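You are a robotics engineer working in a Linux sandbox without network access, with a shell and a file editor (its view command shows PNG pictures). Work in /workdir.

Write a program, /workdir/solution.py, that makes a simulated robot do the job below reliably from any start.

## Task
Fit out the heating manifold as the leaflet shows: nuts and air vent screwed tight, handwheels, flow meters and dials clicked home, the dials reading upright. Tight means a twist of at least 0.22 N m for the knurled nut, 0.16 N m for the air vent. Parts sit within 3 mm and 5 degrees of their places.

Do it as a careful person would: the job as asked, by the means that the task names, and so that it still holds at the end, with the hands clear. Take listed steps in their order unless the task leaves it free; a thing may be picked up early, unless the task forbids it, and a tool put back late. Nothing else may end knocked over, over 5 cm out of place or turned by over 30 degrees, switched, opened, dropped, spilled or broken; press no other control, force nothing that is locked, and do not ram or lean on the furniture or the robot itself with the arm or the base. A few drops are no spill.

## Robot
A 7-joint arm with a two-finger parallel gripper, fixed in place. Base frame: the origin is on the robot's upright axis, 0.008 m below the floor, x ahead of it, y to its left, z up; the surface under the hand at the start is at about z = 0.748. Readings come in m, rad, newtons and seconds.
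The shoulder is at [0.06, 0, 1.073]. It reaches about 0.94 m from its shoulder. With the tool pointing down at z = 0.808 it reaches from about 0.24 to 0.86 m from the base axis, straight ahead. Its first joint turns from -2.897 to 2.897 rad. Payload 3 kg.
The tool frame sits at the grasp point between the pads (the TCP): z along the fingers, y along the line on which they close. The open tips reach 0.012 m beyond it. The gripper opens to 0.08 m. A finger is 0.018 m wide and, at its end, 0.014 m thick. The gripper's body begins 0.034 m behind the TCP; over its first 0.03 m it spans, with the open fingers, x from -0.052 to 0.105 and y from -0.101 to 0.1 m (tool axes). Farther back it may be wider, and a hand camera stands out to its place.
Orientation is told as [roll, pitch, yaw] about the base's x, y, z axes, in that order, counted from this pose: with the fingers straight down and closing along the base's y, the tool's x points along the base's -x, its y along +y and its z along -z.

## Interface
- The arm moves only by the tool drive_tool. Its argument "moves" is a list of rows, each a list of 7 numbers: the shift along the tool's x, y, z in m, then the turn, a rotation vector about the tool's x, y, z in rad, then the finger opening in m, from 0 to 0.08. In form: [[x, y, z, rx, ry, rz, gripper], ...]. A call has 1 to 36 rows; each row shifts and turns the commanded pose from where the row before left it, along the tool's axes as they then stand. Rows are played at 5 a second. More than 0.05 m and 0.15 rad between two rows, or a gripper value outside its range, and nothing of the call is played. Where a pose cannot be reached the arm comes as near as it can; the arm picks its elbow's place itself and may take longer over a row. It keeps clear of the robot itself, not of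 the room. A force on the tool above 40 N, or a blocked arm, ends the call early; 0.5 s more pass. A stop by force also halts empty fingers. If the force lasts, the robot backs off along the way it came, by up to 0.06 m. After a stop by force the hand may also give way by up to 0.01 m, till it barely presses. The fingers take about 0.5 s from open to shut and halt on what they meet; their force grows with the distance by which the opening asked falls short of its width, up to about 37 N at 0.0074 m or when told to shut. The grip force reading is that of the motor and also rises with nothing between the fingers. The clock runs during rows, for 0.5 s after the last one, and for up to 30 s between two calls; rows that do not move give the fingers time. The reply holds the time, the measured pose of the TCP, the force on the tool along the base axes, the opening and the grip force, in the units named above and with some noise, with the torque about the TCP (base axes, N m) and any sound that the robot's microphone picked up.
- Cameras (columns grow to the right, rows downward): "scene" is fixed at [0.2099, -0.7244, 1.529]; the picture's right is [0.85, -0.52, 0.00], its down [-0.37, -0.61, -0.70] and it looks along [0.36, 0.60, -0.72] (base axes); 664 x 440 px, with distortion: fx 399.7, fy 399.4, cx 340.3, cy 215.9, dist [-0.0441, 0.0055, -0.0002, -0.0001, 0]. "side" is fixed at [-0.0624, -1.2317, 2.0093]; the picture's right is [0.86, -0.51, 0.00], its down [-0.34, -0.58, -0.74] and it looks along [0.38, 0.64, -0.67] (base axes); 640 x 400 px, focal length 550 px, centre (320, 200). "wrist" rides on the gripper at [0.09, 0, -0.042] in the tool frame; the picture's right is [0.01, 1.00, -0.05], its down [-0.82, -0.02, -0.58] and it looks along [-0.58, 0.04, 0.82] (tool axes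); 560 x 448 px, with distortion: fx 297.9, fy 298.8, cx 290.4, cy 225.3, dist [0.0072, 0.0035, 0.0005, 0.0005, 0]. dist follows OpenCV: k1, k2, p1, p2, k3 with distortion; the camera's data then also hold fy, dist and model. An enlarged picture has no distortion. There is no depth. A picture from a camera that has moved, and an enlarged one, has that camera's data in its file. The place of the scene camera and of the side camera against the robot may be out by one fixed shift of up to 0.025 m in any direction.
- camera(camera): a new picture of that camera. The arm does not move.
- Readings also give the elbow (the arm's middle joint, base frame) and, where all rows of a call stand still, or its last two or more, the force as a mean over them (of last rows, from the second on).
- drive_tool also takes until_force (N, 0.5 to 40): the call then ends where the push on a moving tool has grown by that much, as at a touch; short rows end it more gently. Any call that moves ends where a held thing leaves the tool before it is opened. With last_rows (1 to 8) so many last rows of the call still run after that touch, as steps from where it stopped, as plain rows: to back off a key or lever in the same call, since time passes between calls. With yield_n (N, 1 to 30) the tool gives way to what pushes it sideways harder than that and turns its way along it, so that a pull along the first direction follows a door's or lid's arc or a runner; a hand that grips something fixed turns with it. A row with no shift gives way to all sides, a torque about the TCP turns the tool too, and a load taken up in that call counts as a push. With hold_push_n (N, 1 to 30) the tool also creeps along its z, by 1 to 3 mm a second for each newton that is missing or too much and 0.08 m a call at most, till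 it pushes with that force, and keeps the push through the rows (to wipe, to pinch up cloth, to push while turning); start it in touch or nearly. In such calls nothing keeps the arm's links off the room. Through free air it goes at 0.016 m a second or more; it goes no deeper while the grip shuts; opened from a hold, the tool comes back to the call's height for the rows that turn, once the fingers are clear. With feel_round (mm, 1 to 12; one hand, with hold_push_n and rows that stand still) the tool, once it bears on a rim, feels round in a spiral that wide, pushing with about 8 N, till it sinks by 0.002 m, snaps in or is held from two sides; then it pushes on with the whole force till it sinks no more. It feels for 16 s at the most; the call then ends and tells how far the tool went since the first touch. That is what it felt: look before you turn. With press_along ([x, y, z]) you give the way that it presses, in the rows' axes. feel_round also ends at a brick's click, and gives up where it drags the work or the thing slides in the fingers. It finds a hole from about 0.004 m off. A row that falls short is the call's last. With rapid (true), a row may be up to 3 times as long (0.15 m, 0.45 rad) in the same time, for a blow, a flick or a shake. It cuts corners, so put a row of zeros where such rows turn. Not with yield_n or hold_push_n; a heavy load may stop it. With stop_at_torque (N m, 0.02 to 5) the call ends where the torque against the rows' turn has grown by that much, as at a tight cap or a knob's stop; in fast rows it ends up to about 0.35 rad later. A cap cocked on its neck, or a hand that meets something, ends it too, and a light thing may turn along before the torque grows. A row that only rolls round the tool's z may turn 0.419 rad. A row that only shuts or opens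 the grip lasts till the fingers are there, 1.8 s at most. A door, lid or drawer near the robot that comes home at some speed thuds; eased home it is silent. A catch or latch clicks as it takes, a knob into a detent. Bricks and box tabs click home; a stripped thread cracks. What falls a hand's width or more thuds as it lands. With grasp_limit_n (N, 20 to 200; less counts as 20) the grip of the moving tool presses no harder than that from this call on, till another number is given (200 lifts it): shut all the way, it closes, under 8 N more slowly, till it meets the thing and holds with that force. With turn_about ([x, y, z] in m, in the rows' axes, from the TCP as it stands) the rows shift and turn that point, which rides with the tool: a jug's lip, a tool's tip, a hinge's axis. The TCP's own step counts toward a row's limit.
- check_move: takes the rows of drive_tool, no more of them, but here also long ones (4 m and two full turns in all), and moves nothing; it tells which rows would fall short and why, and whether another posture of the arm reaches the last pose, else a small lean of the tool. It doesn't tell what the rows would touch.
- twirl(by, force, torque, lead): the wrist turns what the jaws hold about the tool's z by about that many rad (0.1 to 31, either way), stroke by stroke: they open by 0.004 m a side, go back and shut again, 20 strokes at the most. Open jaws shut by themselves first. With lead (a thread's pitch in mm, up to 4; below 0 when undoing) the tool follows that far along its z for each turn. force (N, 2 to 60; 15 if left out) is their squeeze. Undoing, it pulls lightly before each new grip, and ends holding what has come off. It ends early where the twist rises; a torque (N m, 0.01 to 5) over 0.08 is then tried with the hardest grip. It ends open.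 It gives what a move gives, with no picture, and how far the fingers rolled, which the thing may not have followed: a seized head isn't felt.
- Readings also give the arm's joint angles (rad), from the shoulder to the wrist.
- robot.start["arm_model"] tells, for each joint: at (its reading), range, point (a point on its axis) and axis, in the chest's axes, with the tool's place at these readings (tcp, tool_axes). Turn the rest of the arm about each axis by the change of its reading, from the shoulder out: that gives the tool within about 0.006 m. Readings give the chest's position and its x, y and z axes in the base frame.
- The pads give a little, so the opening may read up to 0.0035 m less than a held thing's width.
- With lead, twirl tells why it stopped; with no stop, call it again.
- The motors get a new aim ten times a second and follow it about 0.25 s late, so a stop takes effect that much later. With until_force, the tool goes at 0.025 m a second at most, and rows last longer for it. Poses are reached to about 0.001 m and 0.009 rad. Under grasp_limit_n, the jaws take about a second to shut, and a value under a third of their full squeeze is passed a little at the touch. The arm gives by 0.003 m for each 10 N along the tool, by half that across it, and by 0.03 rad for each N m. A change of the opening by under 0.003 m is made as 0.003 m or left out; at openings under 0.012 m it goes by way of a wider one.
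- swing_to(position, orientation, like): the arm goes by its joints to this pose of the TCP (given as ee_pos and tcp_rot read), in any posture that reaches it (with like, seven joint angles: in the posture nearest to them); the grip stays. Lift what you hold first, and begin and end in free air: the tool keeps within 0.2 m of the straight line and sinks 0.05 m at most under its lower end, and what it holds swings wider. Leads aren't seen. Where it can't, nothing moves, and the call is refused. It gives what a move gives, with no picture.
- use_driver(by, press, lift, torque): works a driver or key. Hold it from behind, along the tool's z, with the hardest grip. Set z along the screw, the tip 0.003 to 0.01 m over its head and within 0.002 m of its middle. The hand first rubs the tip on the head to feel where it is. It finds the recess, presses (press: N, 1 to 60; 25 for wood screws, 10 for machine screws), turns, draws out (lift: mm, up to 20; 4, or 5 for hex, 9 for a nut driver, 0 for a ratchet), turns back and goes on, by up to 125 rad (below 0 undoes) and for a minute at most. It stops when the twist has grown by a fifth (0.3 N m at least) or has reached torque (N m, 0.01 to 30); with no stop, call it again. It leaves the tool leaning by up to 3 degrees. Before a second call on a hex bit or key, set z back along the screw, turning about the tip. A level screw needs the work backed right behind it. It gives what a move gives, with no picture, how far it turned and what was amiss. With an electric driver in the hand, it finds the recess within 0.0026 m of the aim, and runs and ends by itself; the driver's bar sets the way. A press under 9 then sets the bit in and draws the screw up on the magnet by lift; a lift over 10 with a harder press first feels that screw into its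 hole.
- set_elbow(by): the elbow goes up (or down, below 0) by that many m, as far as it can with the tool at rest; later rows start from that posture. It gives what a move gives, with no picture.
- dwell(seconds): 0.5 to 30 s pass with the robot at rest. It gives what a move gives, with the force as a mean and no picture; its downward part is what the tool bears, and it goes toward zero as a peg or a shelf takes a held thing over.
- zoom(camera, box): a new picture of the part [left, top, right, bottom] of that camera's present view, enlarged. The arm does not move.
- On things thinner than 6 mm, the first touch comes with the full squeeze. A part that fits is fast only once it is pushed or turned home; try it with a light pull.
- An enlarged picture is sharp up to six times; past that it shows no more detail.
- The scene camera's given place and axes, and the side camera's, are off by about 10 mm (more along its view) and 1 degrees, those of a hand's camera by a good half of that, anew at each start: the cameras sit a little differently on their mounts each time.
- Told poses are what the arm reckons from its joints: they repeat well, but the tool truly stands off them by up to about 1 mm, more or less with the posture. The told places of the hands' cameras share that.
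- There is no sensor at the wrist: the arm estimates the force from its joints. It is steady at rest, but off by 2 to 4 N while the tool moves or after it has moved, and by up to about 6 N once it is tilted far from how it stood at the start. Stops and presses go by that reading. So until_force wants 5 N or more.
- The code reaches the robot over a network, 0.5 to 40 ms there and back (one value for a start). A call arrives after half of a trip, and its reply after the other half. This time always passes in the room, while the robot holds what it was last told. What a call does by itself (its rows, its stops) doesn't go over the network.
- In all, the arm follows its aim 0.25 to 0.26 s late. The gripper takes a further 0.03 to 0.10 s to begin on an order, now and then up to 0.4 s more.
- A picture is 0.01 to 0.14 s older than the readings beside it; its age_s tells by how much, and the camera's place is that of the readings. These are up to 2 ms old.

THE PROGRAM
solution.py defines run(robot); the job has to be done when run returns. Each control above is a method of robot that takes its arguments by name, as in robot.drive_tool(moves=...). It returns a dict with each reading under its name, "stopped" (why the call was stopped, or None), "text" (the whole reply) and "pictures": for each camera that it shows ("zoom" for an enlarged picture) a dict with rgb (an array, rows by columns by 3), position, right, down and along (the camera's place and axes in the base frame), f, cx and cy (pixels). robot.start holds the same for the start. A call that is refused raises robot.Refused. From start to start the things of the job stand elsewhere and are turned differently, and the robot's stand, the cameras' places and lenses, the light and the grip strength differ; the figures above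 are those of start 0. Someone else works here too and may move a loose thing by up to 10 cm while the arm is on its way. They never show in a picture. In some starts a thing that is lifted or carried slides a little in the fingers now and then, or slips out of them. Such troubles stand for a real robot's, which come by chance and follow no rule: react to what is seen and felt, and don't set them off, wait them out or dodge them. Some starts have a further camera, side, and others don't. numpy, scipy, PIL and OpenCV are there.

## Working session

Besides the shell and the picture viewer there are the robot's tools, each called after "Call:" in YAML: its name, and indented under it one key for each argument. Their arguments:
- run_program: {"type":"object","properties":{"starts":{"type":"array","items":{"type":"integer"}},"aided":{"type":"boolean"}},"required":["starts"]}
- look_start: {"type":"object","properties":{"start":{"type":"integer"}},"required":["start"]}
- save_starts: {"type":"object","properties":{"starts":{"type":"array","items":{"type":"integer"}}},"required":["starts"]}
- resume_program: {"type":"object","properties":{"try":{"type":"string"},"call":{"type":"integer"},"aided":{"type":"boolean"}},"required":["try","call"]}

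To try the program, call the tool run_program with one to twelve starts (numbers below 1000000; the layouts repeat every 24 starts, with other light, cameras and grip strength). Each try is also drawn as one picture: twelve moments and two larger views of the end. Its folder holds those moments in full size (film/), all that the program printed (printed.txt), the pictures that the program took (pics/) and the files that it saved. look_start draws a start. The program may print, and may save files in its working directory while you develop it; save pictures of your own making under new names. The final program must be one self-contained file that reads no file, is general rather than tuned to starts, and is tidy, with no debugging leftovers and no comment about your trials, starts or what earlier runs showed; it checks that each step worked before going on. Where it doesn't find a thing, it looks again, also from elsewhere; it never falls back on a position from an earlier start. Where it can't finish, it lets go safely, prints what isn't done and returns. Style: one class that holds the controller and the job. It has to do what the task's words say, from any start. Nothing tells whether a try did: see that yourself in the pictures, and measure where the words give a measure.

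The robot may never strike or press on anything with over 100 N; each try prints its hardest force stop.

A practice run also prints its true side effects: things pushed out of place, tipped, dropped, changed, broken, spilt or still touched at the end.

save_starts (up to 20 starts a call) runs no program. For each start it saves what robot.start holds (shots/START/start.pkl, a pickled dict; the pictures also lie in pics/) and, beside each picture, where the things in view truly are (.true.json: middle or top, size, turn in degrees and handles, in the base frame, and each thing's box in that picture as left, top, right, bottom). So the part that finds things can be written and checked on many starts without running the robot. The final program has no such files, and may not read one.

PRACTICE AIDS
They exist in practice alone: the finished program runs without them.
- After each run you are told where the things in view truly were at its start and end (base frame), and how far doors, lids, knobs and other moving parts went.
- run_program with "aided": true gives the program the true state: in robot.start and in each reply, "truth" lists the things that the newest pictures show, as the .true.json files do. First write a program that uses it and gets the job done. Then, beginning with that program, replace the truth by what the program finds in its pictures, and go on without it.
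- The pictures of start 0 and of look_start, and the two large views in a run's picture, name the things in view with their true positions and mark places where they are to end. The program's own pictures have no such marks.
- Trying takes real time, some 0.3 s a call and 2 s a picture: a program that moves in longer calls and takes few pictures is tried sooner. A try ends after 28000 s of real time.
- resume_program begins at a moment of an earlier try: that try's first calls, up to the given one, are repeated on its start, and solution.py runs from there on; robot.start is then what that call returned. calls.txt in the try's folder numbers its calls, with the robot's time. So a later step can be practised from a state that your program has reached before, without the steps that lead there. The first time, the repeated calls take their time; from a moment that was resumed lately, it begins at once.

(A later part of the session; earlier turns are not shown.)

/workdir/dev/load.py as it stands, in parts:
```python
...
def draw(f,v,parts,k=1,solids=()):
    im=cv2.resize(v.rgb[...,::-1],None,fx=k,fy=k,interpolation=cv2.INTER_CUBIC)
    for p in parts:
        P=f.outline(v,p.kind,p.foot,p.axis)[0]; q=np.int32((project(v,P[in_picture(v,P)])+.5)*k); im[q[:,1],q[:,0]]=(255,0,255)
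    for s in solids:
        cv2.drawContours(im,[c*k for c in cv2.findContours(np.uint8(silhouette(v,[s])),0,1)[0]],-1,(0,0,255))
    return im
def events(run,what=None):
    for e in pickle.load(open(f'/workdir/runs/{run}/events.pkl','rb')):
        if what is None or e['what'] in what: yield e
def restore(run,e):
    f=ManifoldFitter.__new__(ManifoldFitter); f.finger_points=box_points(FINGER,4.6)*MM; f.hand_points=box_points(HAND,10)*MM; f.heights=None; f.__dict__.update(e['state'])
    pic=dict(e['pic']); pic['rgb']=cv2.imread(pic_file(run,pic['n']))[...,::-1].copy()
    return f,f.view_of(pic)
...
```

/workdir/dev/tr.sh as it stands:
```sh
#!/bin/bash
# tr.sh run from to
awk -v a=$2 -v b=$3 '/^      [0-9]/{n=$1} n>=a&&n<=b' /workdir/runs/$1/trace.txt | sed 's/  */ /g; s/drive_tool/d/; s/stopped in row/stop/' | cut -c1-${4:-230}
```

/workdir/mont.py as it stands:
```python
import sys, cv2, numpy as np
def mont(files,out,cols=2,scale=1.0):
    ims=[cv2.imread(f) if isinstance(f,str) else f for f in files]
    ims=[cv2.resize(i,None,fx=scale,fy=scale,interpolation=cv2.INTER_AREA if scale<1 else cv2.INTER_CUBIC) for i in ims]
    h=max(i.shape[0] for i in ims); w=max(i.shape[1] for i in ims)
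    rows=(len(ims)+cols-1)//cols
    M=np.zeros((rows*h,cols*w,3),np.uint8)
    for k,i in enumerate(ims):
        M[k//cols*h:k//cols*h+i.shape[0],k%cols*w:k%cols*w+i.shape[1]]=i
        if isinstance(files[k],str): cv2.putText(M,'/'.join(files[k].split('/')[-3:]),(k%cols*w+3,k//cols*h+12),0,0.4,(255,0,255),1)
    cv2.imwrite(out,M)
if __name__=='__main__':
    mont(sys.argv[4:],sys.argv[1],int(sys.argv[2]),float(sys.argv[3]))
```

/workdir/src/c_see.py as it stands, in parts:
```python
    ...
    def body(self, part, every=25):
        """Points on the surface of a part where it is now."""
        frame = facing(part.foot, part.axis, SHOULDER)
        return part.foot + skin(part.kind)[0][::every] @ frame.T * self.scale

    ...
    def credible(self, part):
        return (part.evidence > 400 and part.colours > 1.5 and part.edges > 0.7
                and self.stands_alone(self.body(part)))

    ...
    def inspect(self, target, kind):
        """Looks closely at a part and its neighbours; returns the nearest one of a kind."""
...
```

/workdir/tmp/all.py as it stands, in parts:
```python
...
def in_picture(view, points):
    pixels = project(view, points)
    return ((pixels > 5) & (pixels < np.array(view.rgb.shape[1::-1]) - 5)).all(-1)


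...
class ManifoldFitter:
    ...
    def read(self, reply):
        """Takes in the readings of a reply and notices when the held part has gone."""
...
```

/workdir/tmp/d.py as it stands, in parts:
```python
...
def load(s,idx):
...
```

Call:
run_program:
  starts: [0,5,7,9,3,6]
  aided: true

```text
start 0: the program ran to its end; ended at 1548 s after 490 calls; force stops 0; side effects: none; picture: runs/016_start0/film.png
truly, at the start (base frame, m): valve insert middle [0.727, 0.046, 0.77], turned -150.0 degrees; valve insert middle [0.79, 0.072, 0.77], turned 141.0 degrees; valve insert middle [0.605, 0.261, 0.77], turned 123.0 degrees; knurled nut middle [0.798, 0.294, 0.755], turned 23.0 degrees; knurled nut middle [0.504, 0.197, 0.755], turned 8.0 degrees; knurled nut middle [0.847, 0.111, 0.755], turned 170.0 degrees; blue handwheel middle [0.561, -0.478, 0.759], turned -93.0 degrees; green handwheel middle [0.578, -0.319, 0.759], turned -96.0 degrees; yellow handwheel middle [0.548, -0.397, 0.759], turned -95.0 degrees; flow meter middle [0.472, -0.283, 0.759], turned 150.0 degrees; flow meter middle [0.744, -0.178, 0.759], turned 139.0 degrees; flow meter middle [0.475, -0.503, 0.759], turned 11.0 degrees; pressure gauge middle [0.55, 0.108, 0.767], turned 68.0 degrees; dial thermometer middle [0.355, -0.475, 0.767], turned -15.0 degrees; air vent middle [0.487, -0.377, 0.764], turned -106.0 degrees; valve block middle [0.687, 0.196, 0.757], turned -110.0 degrees
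truly, at the end (base frame, m): valve insert middle [0.649, -0.165, 0.831], turned -148.0 degrees; valve insert middle [0.663, -0.046, 0.831], turned 158.0 degrees; valve insert middle [0.655, -0.105, 0.831], turned 130.0 degrees; knurled nut middle [0.655, -0.105, 0.823], turned 28.0 degrees; knurled nut middle [0.662, -0.046, 0.823], turned 16.0 degrees; knurled nut middle [0.649, -0.165, 0.823], turned -141.0 degrees; blue handwheel middle [0.561, -0.478, 0.759], turned -93.0 degrees; green handwheel middle [0.578, -0.319, 0.759], turned -96.0 degrees; yellow handwheel middle [0.548, -0.397, 0.759], turned -95.0 degrees; flow meter middle [0.472, -0.283, 0.759], turned 150.0 degrees; flow meter middle [0.744, -0.178, 0.759], turned 139.0 degrees; flow meter middle [0.475, -0.503, 0.759], turned 11.0 degrees; pressure gauge middle [0.55, 0.108, 0.767], turned 68.0 degrees; dial thermometer middle [0.355, -0.475, 0.767], turned -15.0 degrees; air vent middle [0.487, -0.377, 0.764], turned -106.0 degrees; meter block middle [0.697, -0.445, 0.757], turned 103.0 degrees
trouble 177 the fingers met something beside the knurled nut
trouble 222 the air vent is not where it was thought to be
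trouble 247 the air vent is not where it was thought to be
trouble 270 the air vent is not where it was thought to be
trouble 295 the air vent is not where it was thought to be
trouble 320 the air vent is not where it was thought to be
trouble 343 the air vent is not where it was thought to be
trouble 368 the air vent is not where it was thought to be
trouble 393 the air vent is not where it was thought to be
trouble 416 the air vent is not where it was thought to be
trouble 441 the air vent is not where it was thought to be
trouble 466 the air vent is not where it was thought to be
Stopped because the air vent is not where it was thought to be. Not fitted: air vent, blue handwheel, green handwheel, yellow handwheel, flow meter, flow meter, flow meter, pressure gauge, thermometer.
trouble 489 the air vent is not where it was thought to be
|V|V|V|K(slip 97)|K|Ks|A fitted 6 t 1548 real 1963 cpu 673 yaw -96.6

start 5: the program ran to its end; ended at 1717 s after 629 calls; force stops 0; side effects: none; picture: runs/016_start5/film.png
truly, at the start (base frame, m): valve insert middle [0.612, 0.554, 0.77], turned -56.0 degrees; valve insert middle [0.803, 0.135, 0.77], turned 119.0 degrees; valve insert middle [0.525, 0.519, 0.77], turned -139.0 degrees; knurled nut middle [0.574, 0.45, 0.754], turned 59.0 degrees; knurled nut middle [0.761, 0.292, 0.754], turned -74.0 degrees; knurled nut middle [0.439, 0.309, 0.754], turned 49.0 degrees; blue handwheel middle [0.622, -0.149, 0.757], turned -100.0 degrees; green handwheel middle [0.531, -0.141, 0.757], turned -63.0 degrees; yellow handwheel middle [0.554, -0.211, 0.757], turned -102.0 degrees; flow meter middle [0.702, -0.232, 0.758], turned 42.0 degrees; flow meter middle [0.61, -0.342, 0.758], turned 87.0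 degrees; flow meter middle [0.87, -0.096, 0.758], turned -107.0 degrees; pressure gauge middle [0.502, 0.234, 0.766], turned -91.0 degrees; dial thermometer middle [0.467, -0.065, 0.766], turned -123.0 degrees; air vent middle [0.87, -0.303, 0.763], turned -14.0 degrees
truly, at the end (base frame, m): valve insert middle [0.682, 0.098, 0.832], turned -62.0 degrees; valve insert middle [0.689, 0.036, 0.832], turned 136.0 degrees; valve insert middle [0.677, 0.159, 0.832], turned -167.0 degrees; knurled nut middle [0.689, 0.036, 0.824], turned 149.0 degrees; knurled nut middle [0.683, 0.097, 0.824], turned 11.0 degrees; knurled nut middle [0.676, 0.159, 0.824], turned 142.0 degrees; blue handwheel middle [0.676, 0.159, 0.856], turned 165.0 degrees; green handwheel middle [0.683, 0.097, 0.856], turned -97.0 degrees; yellow handwheel middle [0.689, 0.036, 0.856], turned -126.0 degrees; flow meter middle [0.389, 0.321, 0.775], turned 52.0 degrees; flow meter middle [0.594, 0.151, 0.838], turned 137.0 degrees; flow meter middle [0.6, 0.089, 0.838], turned -78.0 degrees; pressure gauge middle [0.502, 0.234, 0.766], turned -91.0 degrees; dial thermometer middle [0.467, -0.065, 0.766], turned -123.0 degrees; air vent middle [0.695, -0.028, 0.837], turned 150.0 degrees; meter block middle [0.752, -0.229, 0.755], turned 69.0 degrees
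trouble 297 the flow meter is not where it was thought to be
trouble 339 there is no room to put the flow meter down
trouble 398 the flow meter is not where it was thought to be
survey 419 2 {'flo': -1}
trouble 419 no flow meter was found that the fingers can get at
survey 438 2 {'flo': -1}
trouble 438 no flow meter was found that the fingers can get at
trouble 460 the flow meter is not where it was thought to be
survey 481 2 {'flo': -1}
trouble 481 no flow meter was found that the fingers can get at
trouble 504 the flow meter is not where it was thought to be
trouble 527 the flow meter is not where it was thought to be
survey 548 2 {'flo': -1}
trouble 548 no flow meter was found that the fingers can get at
survey 567 2 {'flo': -1}
trouble 567 no flow meter was found that the fingers can get at
trouble 589 the flow meter is not where it was thought to be
survey 610 2 {'flo': -1}
trouble 610 no flow meter was found that the fingers can get at
survey 629 2 {'flo': -1}
Stopped because no flow meter was found that the fingers can get at. Not fitted: flow meter, pressure gauge, thermometer.
trouble 629 no flow meter was found that the fingers can get at
|V|V|V|K|K(slip 116)|K|As|B|G|Y|F|Fsssf|Fs fitted 12 t 1717 real 1989 cpu 476 yaw -84.4

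start 7: the program ran to its end; ended at 1426 s after 464 calls; force stops 0; side effects: none; picture: runs/016_start7/film.png
truly, at the start (base frame, m): valve insert middle [0.715, 0.433, 0.758], turned -28.0 degrees; valve insert middle [0.344, 0.417, 0.758], turned -123.0 degrees; valve insert middle [0.402, 0.424, 0.758], turned -129.0 degrees; knurled nut middle [0.407, 0.362, 0.743], turned -3.0 degrees; knurled nut middle [0.748, 0.333, 0.743], turned -160.0 degrees; knurled nut middle [0.439, -0.105, 0.743], turned 132.0 degrees; blue handwheel middle [0.499, 0.523, 0.746], turned -88.0 degrees; green handwheel middle [0.487, -0.045, 0.746], turned -45.0 degrees; yellow handwheel middle [0.547, -0.101, 0.746], turned -86.0 degrees; flow meter middle [0.481, -0.272, 0.747], turned -74.0 degrees; flow meter middle [0.758, 0.003, 0.747], turned 105.0 degrees; flow meter middle [0.781, -0.103, 0.747], turned -43.0 degrees; pressure gauge middle [0.749, 0.259, 0.755], turned -92.0 degrees; dial thermometer middle [0.724, 0.135, 0.755], turned 95.0 degrees; air vent middle [0.759, -0.304, 0.751], turned 106.0 degrees
truly, at the end (base frame, m): valve insert middle [0.626, 0.164, 0.817], turned -33.0 degrees; valve insert middle [0.63, 0.106, 0.817], turned -68.0 degrees; valve insert middle [0.62, 0.223, 0.817], turned -114.0 degrees; knurled nut middle [0.621, 0.223, 0.81], turned -125.0 degrees; knurled nut middle [0.631, 0.106, 0.81], turned 44.0 degrees; knurled nut middle [0.626, 0.164, 0.81], turned -36.0 degrees; blue handwheel middle [0.499, 0.523, 0.746], turned -88.0 degrees; green handwheel middle [0.487, -0.045, 0.746], turned -45.0 degrees; yellow handwheel middle [0.547, -0.101, 0.746], turned -86.0 degrees; flow meter middle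 [0.481, -0.272, 0.747], turned -74.0 degrees; flow meter middle [0.758, 0.003, 0.747], turned 105.0 degrees; flow meter middle [0.781, -0.103, 0.747], turned -43.0 degrees; pressure gauge middle [0.749, 0.259, 0.755], turned -92.0 degrees; dial thermometer middle [0.724, 0.135, 0.755], turned 95.0 degrees; air vent middle [0.759, -0.304, 0.751], turned 106.0 degrees; meter block middle [0.634, -0.126, 0.744], turned -119.0 degrees
trouble 105 the valve insert is not where it was thought to be
trouble 210 the air vent is not where it was thought to be
trouble 233 the air vent is not where it was thought to be
trouble 256 the air vent is not where it was thought to be
trouble 279 the air vent is not where it was thought to be
trouble 302 the air vent is not where it was thought to be
trouble 325 the air vent is not where it was thought to be
trouble 348 the air vent is not where it was thought to be
trouble 371 the air vent is not where it was thought to be
trouble 394 the air vent is not where it was thought to be
trouble 417 the air vent is not where it was thought to be
trouble 440 the air vent is not where it was thought to be
Stopped because the air vent is not where it was thought to be. Not fitted: air vent, blue handwheel, green handwheel, yellow handwheel, flow meter, flow meter, flow meter, pressure gauge, thermometer.
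trouble 463 the air vent is not where it was thought to be
|V|V(slip 65)f|Vff|K|K|Kf|A fitted 6 t 1426 real 1650 cpu 411 yaw -85.2

start 9: the program ran to its end; ended at 403 s after 127 calls; force stops 2, the hardest at 65 N; side effects: hm nut1 is still touched; picture: runs/016_start9/film.png
truly, at the start (base frame, m): valve insert middle [0.557, 0.21, 0.77], turned -68.0 degrees; valve insert middle [0.668, 0.261, 0.77], turned -30.0 degrees; valve insert middle [0.821, -0.009, 0.77], turned 90.0 degrees; knurled nut middle [0.493, -0.208, 0.756], turned -164.0 degrees; knurled nut middle [0.483, 0.104, 0.756], turned -51.0 degrees; knurled nut middle [0.604, 0.175, 0.756], turned -102.0 degrees; blue handwheel middle [0.606, -0.486, 0.759], turned -57.0 degrees; green handwheel middle [0.482, -0.354, 0.759], turned -79.0 degrees; yellow handwheel middle [0.55, -0.335, 0.759], turned -96.0 degrees; flow meter middle [0.766, -0.257, 0.759], turned 111.0 degrees; flow meter middle [0.809, -0.126, 0.759], turned 81.0 degrees; flow meter middle [0.778, -0.206, 0.759], turned -43.0 degrees; pressure gauge middle [0.736, 0.069, 0.767], turned -10.0 degrees; dial thermometer middle [0.414, -0.329, 0.767], turned -106.0 degrees; air vent middle [0.637, -0.628, 0.763], turned -85.0 degrees
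truly, at the end (base frame, m): valve insert middle [0.688, -0.081, 0.826], turned -74.0 degrees; valve insert middle [0.681, -0.137, 0.826], turned -13.0 degrees; valve insert middle [0.676, -0.192, 0.826], turned 95.0 degrees; knurled nut middle [0.493, -0.208, 0.756], turned -164.0 degrees; knurled nut middle [0.681, -0.137, 0.819], turned 107.0 degrees; knurled nut middle [0.687, -0.082, 0.818], turned 132.0 degrees; blue handwheel middle [0.606, -0.486, 0.759], turned -57.0 degrees; green handwheel middle [0.482, -0.354, 0.759], turned -79.0 degrees; yellow handwheel middle [0.55, -0.335, 0.759], turned -96.0 degrees; flow meter middle [0.766, -0.257, 0.759], turned 111.0 degrees; flow meter middle [0.809, -0.126, 0.759], turned 81.0 degrees; flow meter middle [0.778, -0.206, 0.759], turned -43.0 degrees; pressure gauge middle [0.736, 0.069, 0.767], turned -10.0 degrees; dial thermometer middle [0.414, -0.329, 0.767], turned -106.0 degrees; air vent middle [0.637, -0.628, 0.763], turned -85.0 degrees; leaflet middle [0.967, -0.062, 0.88], turned -96.0 degrees
Stopped because the arm was stopped on its way. Not fitted: knurled nut, knurled nut, air vent, blue handwheel, green handwheel, yellow handwheel, flow meter, flow meter, flow meter, pressure gauge, thermometer.
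trouble 126 the arm was stopped on its way
|V|V|V|K|K fitted 4 t 403 real 506 cpu 60 yaw -95.9

start 3: the program ran to its end; ended at 368 s after 141 calls; force stops 1, the hardest at 40 N; side effects: none; picture: runs/016_start3/film.png
truly, at the start (base frame, m): valve insert middle [0.337, 0.813, 0.768], turned -133.0 degrees; valve insert middle [0.277, 0.443, 0.768], turned 141.0 degrees; valve insert middle [0.512, 0.653, 0.768], turned -135.0 degrees; knurled nut middle [0.599, 0.567, 0.752], turned 74.0 degrees; knurled nut middle [0.721, 0.199, 0.752], turned -39.0 degrees; knurled nut middle [0.193, 0.574, 0.752], turned 4.0 degrees; blue handwheel middle [0.177, 0.702, 0.756], turned -50.0 degrees; green handwheel middle [0.722, 0.115, 0.756], turned -14.0 degrees; yellow handwheel middle [0.687, 0.259, 0.756], turned -45.0 degrees; flow meter middle [0.72, 0.457, 0.756], turned 34.0 degrees; flow meter middle [0.901, 0.085, 0.756], turned -7.0 degrees; flow meter middle [0.773, -0.025, 0.756], turned -42.0 degrees; pressure gauge middle [0.468, 0.763, 0.765], turned -168.0 degrees; dial thermometer middle [0.455, 0.344, 0.765], turned -11.0 degrees; air vent middle [0.644, 0.187, 0.761], turned 31.0 degrees
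truly, at the end (base frame, m): valve insert middle [0.578, 0.445, 0.831], turned -21.0 degrees; valve insert middle [0.095, 0.497, 0.761], turned -114.0 degrees; valve insert middle [0.535, 0.49, 0.831], turned -119.0 degrees; knurled nut middle [0.599, 0.567, 0.752], turned 74.0 degrees; knurled nut middle [0.721, 0.199, 0.752], turned -39.0 degrees; knurled nut middle [0.193, 0.574, 0.752], turned 4.0 degrees; blue handwheel middle [0.177, 0.702, 0.756], turned -50.0 degrees; green handwheel middle [0.722, 0.115, 0.756], turned -14.0 degrees; yellow handwheel middle [0.687, 0.259, 0.756], turned -45.0 degrees; flow meter middle [0.72, 0.457, 0.756], turned 34.0 degrees; flow meter middle [0.901, 0.085, 0.756], turned -7.0 degrees; flow meter middle [0.773, -0.025, 0.756], turned -42.0 degrees; pressure gauge middle [0.468, 0.763, 0.765], turned -168.0 degrees; dial thermometer middle [0.455, 0.344, 0.765], turned -11.0 degrees; air vent middle [0.644, 0.187, 0.761], turned 31.0 degrees; valve block middle [0.324, 0.693, 0.754], turned -64.0 degrees
REFUSED swing_to it found no way there; nothing moved
trouble 140 there is no room to put the valve insert down
heard thud, thud 141
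Stopped because the valve insert slipped out of the fingers. Not fitted: valve insert, knurled nut, knurled nut, knurled nut, air vent, blue handwheel, green handwheel, yellow handwheel, flow meter, flow meter, flow meter, pressure gauge, thermometer.
|V(slip 51)|V|Vs(slip 111)s(slip 141) fitted 2 t 368 real 521 cpu 179 yaw -45.0

start 6: the program ran to its end; ended at 537 s after 159 calls; force stops 1, the hardest at 40 N; side effects: none; picture: runs/016_start6/film.png
truly, at the start (base frame, m): valve insert middle [0.813, 0.237, 0.772], turned 93.0 degrees; valve insert middle [0.669, 0.349, 0.772], turned -107.0 degrees; valve insert middle [0.609, 0.413, 0.772], turned -165.0 degrees; knurled nut middle [0.816, 0.343, 0.757], turned 2.0 degrees; knurled nut middle [0.519, 0.168, 0.757], turned -41.0 degrees; knurled nut middle [0.693, -0.162, 0.757], turned -43.0 degrees; blue handwheel middle [0.531, 0.307, 0.76], turned -69.0 degrees; green handwheel middle [0.7, -0.112, 0.76], turned -81.0 degrees; yellow handwheel middle [0.713, -0.281, 0.76], turned -53.0 degrees; flow meter middle [0.611, -0.334, 0.761], turned 29.0 degrees; flow meter middle [0.682, -0.344, 0.761], turned -74.0 degrees; flow meter middle [0.622, -0.184, 0.761], turned -50.0 degrees; pressure gauge middle [0.827, 0.439, 0.769], turned 129.0 degrees; dial thermometer middle [0.645, -0.411, 0.769], turned -146.0 degrees; air vent middle [0.864, -0.321, 0.765], turned -73.0 degrees
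truly, at the end (base frame, m): valve insert middle [0.747, 0.038, 0.831], turned 109.0 degrees; valve insert middle [0.743, 0.095, 0.83], turned -48.0 degrees; valve insert middle [0.739, 0.154, 0.83], turned -161.0 degrees; knurled nut middle [0.747, 0.037, 0.825], turned 65.0 degrees; knurled nut middle [0.739, 0.154, 0.823], turned 45.0 degrees; knurled nut middle [0.743, 0.096, 0.823], turned 86.0 degrees; blue handwheel middle [0.531, 0.307, 0.76], turned -69.0 degrees; green handwheel middle [0.7, -0.112, 0.76], turned -81.0 degrees; yellow handwheel middle [0.713, -0.281, 0.76], turned -53.0 degrees; flow meter middle [0.611, -0.334, 0.761], turned 29.0 degrees; flow meter middle [0.682, -0.344, 0.761], turned -74.0 degrees; flow meter middle [0.622, -0.184, 0.761], turned -50.0 degrees; pressure gauge middle [0.827, 0.439, 0.769], turned 129.0 degrees; dial thermometer middle [0.645, -0.411, 0.769], turned -146.0 degrees; air vent middle [0.864, -0.321, 0.765], turned -73.0 degrees; leaflet middle [0.944, 0.084, 0.881], turned -86.0 degrees
Stopped because the knurled nut did not screw down tight. Not fitted: knurled nut, air vent, blue handwheel, green handwheel, yellow handwheel, flow meter, flow meter, flow meter, pressure gauge, thermometer.
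trouble 159 the knurled nut did not screw down tight
|V|V|Vf|K|K|Ks fitted 5 t 537 real 629 cpu 62 yaw -86.4
```

```bash
cd /workdir && sed -i "s/| cut -c1/| grep -v err | sed -E 's\/8 5 .[^]]*]\/feel\/; s\/swing_to\/s\/; s\/the force on the tool changed.*\/touch\/' | cut -c1/" dev/tr.sh; dev/tr.sh 016_start9 120 127 170; echo; dev/tr.sh 016_start6 152 158 170; echo; dev/tr.sh 016_start3 132 141 150
```

```text
 120 329.7 camera wrist >
 121 331.1 d 4 [-0.1 0.1 11.1 0. 0. 0. ] > [ 681.3 -137. 870.1] F [0.7, -0.7, 0.9] Mz 0.06 o 0.0287 35.9 
 122 335.2 d 19 [ 0. 0. 45.2 0. 0. 0. ] 7 > [ 681. -136.6 830.9] F [0.4, -0.3, 1.4] Mz 0.13 o 0.0287 36.1 stop 18: touch
 foot [ 0.1 40. 73.3] True
 seat [-0.1 40.1 0. ] feels 0 [ 0.1 40. 73.3]
 123 336.4 d 2 [0. 0. 0. 0. 0. 0.] > [ 681. -136.6 830.9] F [0.2, -0.2, 1.0] Mz 0.13 o 0.0417 0.2 
 124 337.7 d 4 [ 0. -0.1 10. 0. 0. -1.4] > [ 681.2 -136.8 821.3] F [-0.3, -0.6, 0.9] Mz 0.09 o 0.0417 0.2 
 125 401.0 twirl 17 25 0.3 1.5 > [ 688.2 -134.8 817.4] F [22.6, -0.2, -4.7] Mz 0.05 o 0.0428 0.1 {'fingers rolled': 17.0, 'strokes': 7}
 126 402.1 d 4 [-0.6 -7.3 -3.5 0. -2. 0. ] > [ 686.6 -135.2 817.6] F [6.0, 0.3, -4.6] Mz -0.08 o 0.0398 0.1 stop 3: the force on the tool passed its limit at 
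 TROUBLE the arm was stopped on its way [-2.1 45.8 74.4]
 127 403.0 d 8 [ 0. 0. -126.3 0. 0. 0. ] > [ 686.6 -135.2 817.6] F [6.3, -1.0, -4.2] Mz 0.01 o 0.0398 0.2 stop 2: the force on the tool passed its limit at 

 152 489.2 camera wrist >
 153 490.6 d 4 [-0.2 0.1 11.6 0. 0. 0. ] > [746.4 37.8 875.3] F [-0.5, 0.3, -0.2] Mz -0.06 o 0.0302 43.6 
 154 495.1 d 20 [ 0. 0. 47.5 0. 0. 0. ] 7 > [746.7 37.7 833.6] F [0.0, 0.9, 2.1] Mz -0.02 o 0.0302 43.7 stop 20: touch
 foot [59.7 40.5 72.6] True
 seat [59.9 40.2 0. ] feels 0 [59.7 40.5 72.6]
 155 496.3 d 2 [0. 0. 0. 0. 0. 0.] > [746.7 37.7 833.5] F [0.3, 0.9, 1.8] Mz -0.02 o 0.0432 0.1 
 156 497.6 d 4 [-0.3 0.2 8.2 0. 0. 1.8] > [746.5 37.5 825.4] F [0.0, 0.2, 0.9] Mz -0.04 o 0.0432 0.0 
 157 533.8 twirl 17 25 0.3 1.5 > [746.6 37.5 822.9] F [-0.3, 0.1, 0.3] Mz -0.07 o 0.031 12.6 the force on the tool passed its limit at 40 N (the readings {'fingers rolled
 158 534.9 d 2 [0. 0. 0. 0. 0. 0.] > [746.6 37.5 822.9] F [1.1, -0.4, -1.2] Mz -0.06 o 0.0429 0.1 

 132 346.4 s [0.36, 0.2, 0.37, 2.28, -0.45, 0.26, -1.35] 0.04 > [498.4 421.4 969.3] F [4.0, 0.5, 1.1] Mz -0.04 o 0.08 0.1 
 133 349.6 s [1.3, -0.27, -0.11, 2.89, -0.4, 0.19, 0.51] 0.06 > [188.2 386.6 940.7] F [4.7, 0.4, 1.5] Mz -0.01 o 0.08 0.1 
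 134 351.1 d 2 [0. 0. 0. 0. 0. 0.] > [187.9 386.7 940.5] F [4.4, -0.6, 2.6] Mz 0.12 o 0.0259 0.1 
 135 352.9 d 6 [-11.3 7.4 99.5 0. 0. 0. ] > [203.1 429.4 850.1] F [3.5, -0.7, 2.2] Mz 0.29 o 0.0259 0.1 
 136 352.9 camera wrist >
 inspect valve insert 80 moved [1. 2.4 1.5] e0.93 c3.7 13
 plan valve insert [-238.9 -232.4 7.7] room 3 pitch 13 level 35.5 to seat
 137 355.7 d 5 [ 40.9 -6.3 -11.6 119.8 172.4 -84.9] > [188.6 388.1 850.2] F [2.7, 2.2, 0.4] Mz 0.06 o 0.0259 0.0 
 138 359.8 d 18 [14.7 11.8 84. 0. 0. 0. ] 10 > [189. 388.9 763.9] F [0.5, -1.3, 1.1] Mz 0.26 o 0.0259 0.0 
 139 361.0 d 2 [0. 0. 0. 0. 0. 0.] > [189. 389. 763.9] F [0.4, -1.2, 1.3] Mz 0.25 o 0.0115 32.3 
 140 363.5 d 10 [ -30.2 -24.2 -171.8 0. 0. 0. ] > [188.8 388.6 939.7] F [2.7, -0.5, 0.6] Mz 0.1 o 0.0115 32.2 
 seat None feels 0 [-238.8 -232.8 178.8]
 TROUBLE there is no room to put the valve insert down [-228.9 -266.2 189.3]
 141 367.9 s [0.69, 0.12, 0.49, 2.27, 0.09, 0.94, -3.23] 0.72 > [225.3 437.9 936. ] F [3.6, 0.2, 1.8] Mz 0.13 o 0.0 24.7 the held thing left the tool;
 TROUBLE the valve insert slipped out of the fingers [-237.8 -207.2 185.7]
```

```bash
cd /workdir && n=$(grep -m1 "passed its limit" runs/016_start3/trace.txt | awk '{print $1}'); dev/tr.sh 016_start3 $((n-4)) $((n+3)) 150; grep -h -v "^      " runs/016_start3/trace.txt | tail -22 | cut -c1-110| head -16; dev/tr.sh 016_start0 174 177 150; cat > dev/t_insp.py <<'E'
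exec(open('/workdir/dev/load.py').read())
L=[]
for a in sys.argv[1:]:
    run,*ns=a.split(':')
    for e in events(run,['inspect']):
        if str(e['pic']['n']) not in ns: continue
        f,v=restore(run,e); t=f.target; idf=f.identify; got=[]; f.read_dial=lambda *a:X
        def spy(*a):
            p=idf(*a); got.append(p)
            if np.linalg.norm(p.foot-t.foot)<.06: print('  ',p.kind,p.tilt,np.int32((p.pose-t.pose)*[1000,1000,57]),'%.0f c%.1f e%.2f'%(p.evidence,p.colours,p.edges),f.credible(p),in_picture(v,f.body(p)).mean())
            return p
        f.identify=spy; print(run,e['pic']['n'],t.kind,t.tilt)
        try: f.inspect(t,t.kind)
        except RuntimeError as x: pass
        L.append(draw(f,v,f.parts,1,f.blocks))
mont(L,'tmp/a.png',3,1)
E
python dev/t_insp.py 016_start0:222:175 016_start7:210:105 016_start5:297:398
```

```text
 37 64.8 d 2 [0. 0. 0. 0. 0. 0.] > [ 781.6 182.1 1075.1] F [3.0, 1.5, -0.6] Mz -0.07 o 0.08 0.0 
 38 64.8 camera wrist >
 survey air blu flo flo flo gre knu knu knu pre the val val val yel 64s
 39 100.8 d 27 [ -95.8 162.2 -131.5 -1054.5 -147.6 2679. ] > [ 463.8 175.1 1075.4] F [1.9, -1.0, 0.5] Mz -0.01 o 0.0205 0.1 
 40 103.7 d 12 [ 0. 0. 288.1 0. 0. 0. ] > [463.5 175.4 786.8] F [1.3, -1.0, 2.6] Mz 0.17 o 0.0205 0.0 
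 41 108.3 d 24 [ 0. 0. 38. 0. 0. 0.] 6 > [463.6 175.1 757.1] F [2.6, 0.0, 2.1] Mz 0.1 o 0.0205 0.1 stop 21: the force on the tool passed its limit at 
 42 109.4 dwell 0.5 > [463.6 175.1 757.1] F [2.5, -0.1, 2.0] Mz 0.1 o 0.0205 0.1 
STEP 0 valve insert (-60, 40) after call 42 t 109.4
 43 114.0 d 10 [ 0.2 0.1 -183. 0. 0. 0. ] > [463.2 175.3 939.9] F [2.9, 0.5, 2.8] Mz 0.06 o 0.0205 0.0 
 44 116.6 s [1.12, 0.04, -0.0, 2.4, 0.0, 0.71, 0.04] 0.0 > [276.5 443.7 939.7] F [1.5, 0.2, 0.6] Mz 0.24 o 0.0205 0.0 
   plan valve insert [-205.6 -168.7    0. ] room 3 pitch 0 level 35.5 to seat
   TROUBLE the valve insert slipped out of the fingers [-205.5 -169.   190. ]
   survey air blu flo flo flo gre knu knu knu pre the val val val105 yel 50s
   inspect valve insert 0 moved [  0.2   0.1 -28.4] e1.01 c3.1 15
   plan valve insert [-188.3  136.5    0. ] room 3 pitch 0 level 35.5 to seat
   foot [-60.4  39.8  61. ] False
   seat [-60.4  40.4   0. ] feels 0 [-60.4  39.8  61. ]
STEP 1 valve insert (0, 40) after call 85 t 223.0
   inspect valve insert 0 moved [-0.4  1.2 -5.1] e1.29 c4.7 14
   plan valve insert [-419.2  127.5    0. ] room 3 pitch 30 level 35.5 to seat
   foot [-0.5 40.2 60.5] False
   seat [-0.7 40.   0. ] feels 0 [-0.5 40.2 60.5]
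STEP 2 valve insert (60, 40) after call 102 t 257.9
   inspect valve insert 105 moved [-0.7 -0.7 -0.7] e0.81 c3.7 13
   plan valve insert [-232.  -184.    15.1] room 3 pitch 20 level 35.5 to (0, 15)
   TROUBLE the valve insert slipped out of the fingers [-245.8 -217.   174.7]
 174 558.5 d 7 [-54.5 -3. 115. 0. 0. 0. ] > [494.7 216.9 828.1] F [1.3, -1.2, 0.6] Mz -0.02 o 0.0471 0.2 
 175 558.5 camera wrist >
 inspect knurled nut 0 moved [ -1.7 1.5 -54.9] e1.21 c4.6 10
 plan knurled nut [-312.6 -212.2 0. ] room 3 pitch 0 level 8 to seat
 176 561.7 d 6 [ 55.9 8.2 -0.1 0. 0. -196.3] > [441.1 232.2 828.3] F [2.4, -1.1, -0.7] Mz 0.09 o 0.0471 0.1 
 177 565.0 d 14 [ 0. 0. 66.1 0. 0. 0. ] 10 > [441.5 233. 774.7] F [1.6, 0.1, 1.2] Mz -0.03 o 0.0471 0.2 stop 13: touch
 TROUBLE the fingers met something beside the knurled nut [-313. -211.7 26.8]
016_start0 175 knurled nut 0Traceback (most recent call last):
  File "/workdir/dev/t_insp.py", line 13, in <module>
    try: f.inspect(t,t.kind)
         ~~~~~~~~~^^^^^^^^^^
  File "/workdir/tmp/all.py", line 876, in inspect
    view = self.classify(self.look(), target.foot)
                         ~~~~~~~~~^^
  File "/workdir/tmp/all.py", line 494, in look
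    return self.view_of(self.robot.camera(camera='wrist')['pictures']['wrist'])
                        ^^^^^^^^^^
AttributeError: 'ManifoldFitter' object has no attribute 'robot'. Did you mean: 'room'?
```

View /workdir/tmp/a.png

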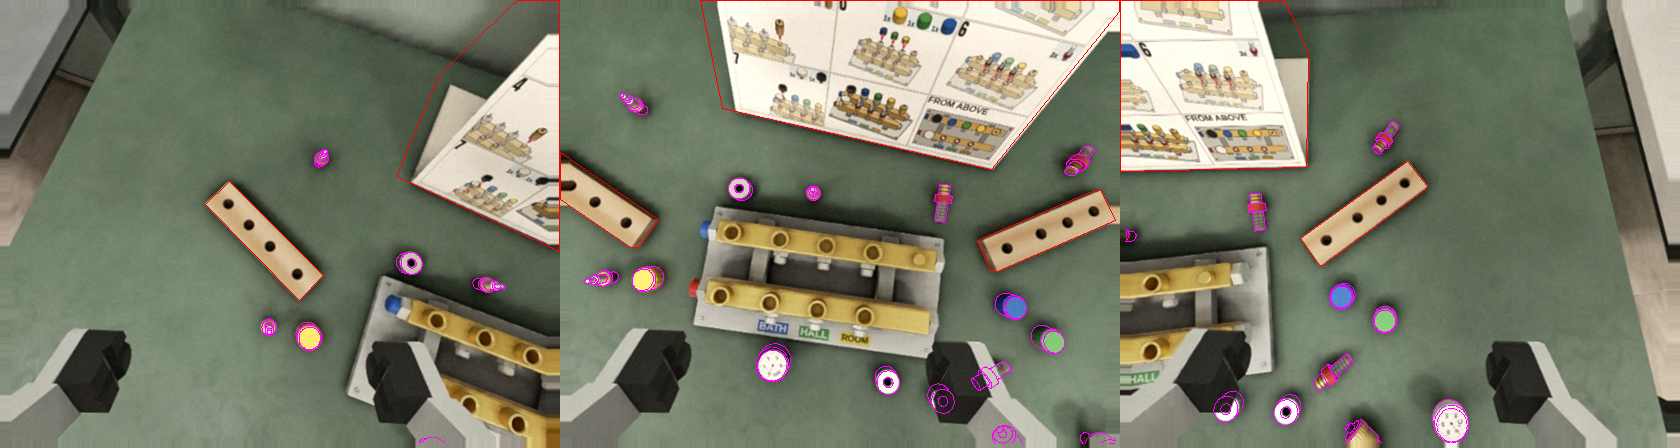

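```bash
cd /workdir && sed -i 's/f.read_dial=lambda \*a:X/f.read_dial=lambda *a:X; f.look=lambda:v/' dev/t_insp.py && python dev/t_insp.py 016_start0:222:175 016_start7:210:105 016_start5:297:398
```

```text
016_start0 175 knurled nut 0
   knurled nut 0 [ -1   1 -54] 4283 c4.6 e1.21 True 1.0
016_start0 222 air vent 90
   air vent 90 [0 1 0] 4420 c2.9 e0.86 True 0.8352941176470589
016_start7 105 valve insert 80
   valve insert 80 [ 0  0 -1] 2189 c4.1 e1.01 True 0.753731343283582
016_start7 210 air vent 90
   air vent 90 [0 0 0] 5083 c3.8 e0.85 True 0.7647058823529411
016_start5 297 flow meter 0
   flow meter 99 [-35 -32 355] 1023 c2.1 e0.87 True 0.44375
016_start5 398 flow meter 0
   flow meter 0 [  0   1 123] 473 c0.9 e1.16 False 1.0
```

View /workdir/tmp/a.png

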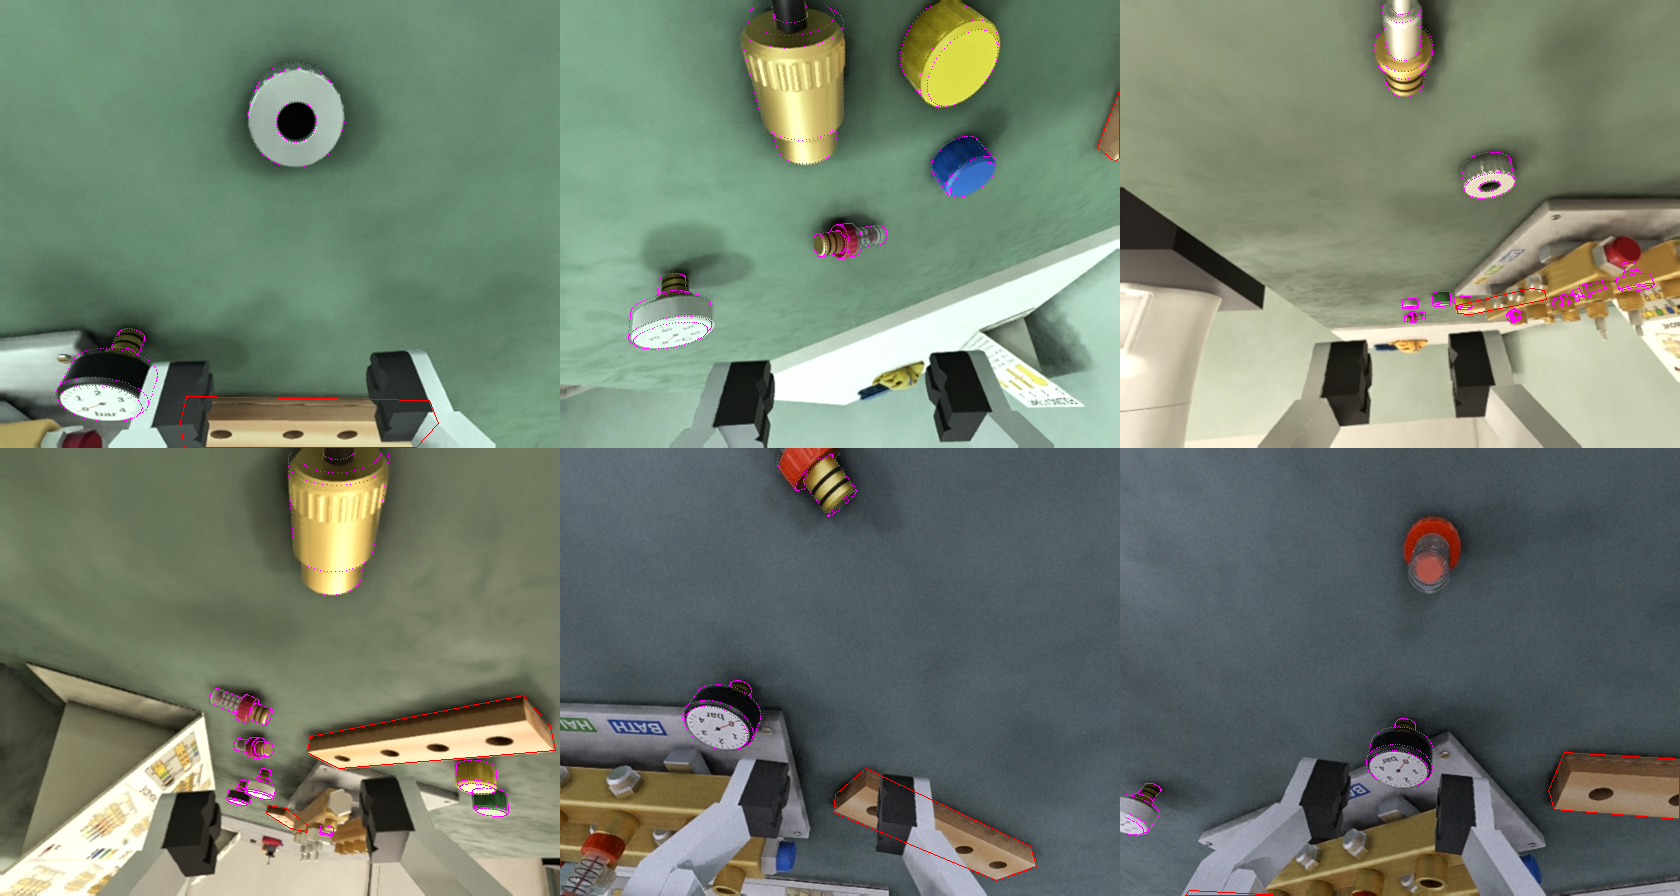

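```bash
cd /workdir && awk '/^STEP 11/{p=1} p' runs/016_start5/trace.txt | grep -v "^      " | head -24 | cut -c1-100; dev/tr.sh 016_start5 289 293 130; grep -v "^      " runs/016_start7/trace.txt | awk '/^STEP 2/{p=1} /^STEP 3/{p=0} p' | cut -c1-100; grep -h -v "^      " runs/016_start3/trace.txt | tail -6 | head -2 | cut -c1-100
```

```text
STEP 11 flow meter (0, -40) after call 278 t 872.2
   inspect flow meter 99 moved [ 0.5  1.8 -0. ] e0.95 c3.1 4
   plan flow meter [347.9  26.9  16.2] room 2 pitch 10 level 53 to (0, 15)
   foot [-246.8 -217.6    0.4] True
   TROUBLE the flow meter is not where it was thought to be [-234.6 -173.4  117.3]
   survey flo flo pre the 28s
   inspect flow meter 99 moved [0.3 1.6 0.1] e0.89 c2.9 4
   plan flow meter [187.9 179.5  16.2] room 2 pitch 30 level 28.0 to (None, 0)
   foot [ 296.1 -248.2   16. ] True
   inspect flow meter 99 moved [-0.3  0.6 -0.3] e0.89 c2.9 4
   plan flow meter [ 295.4 -248.4   16.2] room 3 pitch 40 level 53 to seat
   seat None feels 0 [ 295.1 -248.5  189.5]
   TROUBLE there is no room to put the flow meter down [ 303.9 -196.9  189.3]
   foot [ 282.6 -241.7   16.4] True
   survey flo flo pre the 32s
   inspect flow meter 99 moved [-0.1 -0.5 -0.9] e0.85 c2.8 4
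   plan flow meter [ 283.2 -242.    16.2] room 3 pitch 40 level 53 to seat
   foot [ -0.6 -39.9  72.3] True
   seat [ -0.8 -39.7   0. ] feels 1 [ -0.4 -39.8  59.7]
   foot [  0.3 -39.8  58.4] True
STEP 12 flow meter (60, -40) after call 379 t 1132.8
   inspect flow meter 99 moved [-1.2  0.3 -0.9] e0.97 c2.5 3
   plan flow meter [-230.5 -239.4   16.2] room 3 pitch 22 level 44 to (0, 5)
   foot [-243.6 -221.    -0.6] True
 289 893.4 s [0.95, 0.76, -0.21, 1.46, 0.05, 2.22, -0.11] 0.03 > [387.6 319.7 941.5] F [1.5, -1.3, 0.6] Mz -0.32 o 0.0142 42.7 
 290 895.5 d 8 [-109.9 0. 31.5 0. 0. 0. ] > [387.9 319.2 827.1] F [2.1, -1.0, -0.3] Mz -0.13 o 0.0142 42.8 
 291 898.9 d 13 [-27.9 0. 8. 0. 0. 0. ] 6 > [388.1 319.3 800.3] F [2.6, -1.0, 1.5] Mz -0.17 o 0.0142 42.9 stop 13: touch
 foot [-246.8 -217.6 0.4] True
 292 900.1 d 2 [0. 0. 0. 0. 0. 0.] > [388.1 319.3 800.3] F [2.6, -1.3, 1.1] Mz -0.2 o 0.0273 0.1 
 293 902.2 d 8 [135.5 0. -39. 0. 0. 0. ] > [387.6 319.4 941.7] F [0.7, -1.1, 0.0] Mz -0.28 o 0.0273 0.0 
STEP 2 valve insert (60, 40) after call 100 t 229.2
   TROUBLE the valve insert is not where it was thought to be [-295.6 -231.3  123. ]
   survey air blu flo flo flo gre knu knu knu pre the val80 yel 29s
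   inspect valve insert 80 moved [-0.8 -0.3 -1.3] e0.84 c4.0 13
   plan valve insert [-295.2 -226.9    7.7] room 3 pitch 25 level 35.5 to seat
   foot [56.9 37.  76. ] True
   seat [57.1 37.2  0. ] feels 2 [57.1 37.6 66.8]
   survey air blu flo flo flo gre knu knu knu pre the val105 yel 49s
   inspect valve insert 80 moved [1.  2.4 1.5] e0.93 c3.7 13
```

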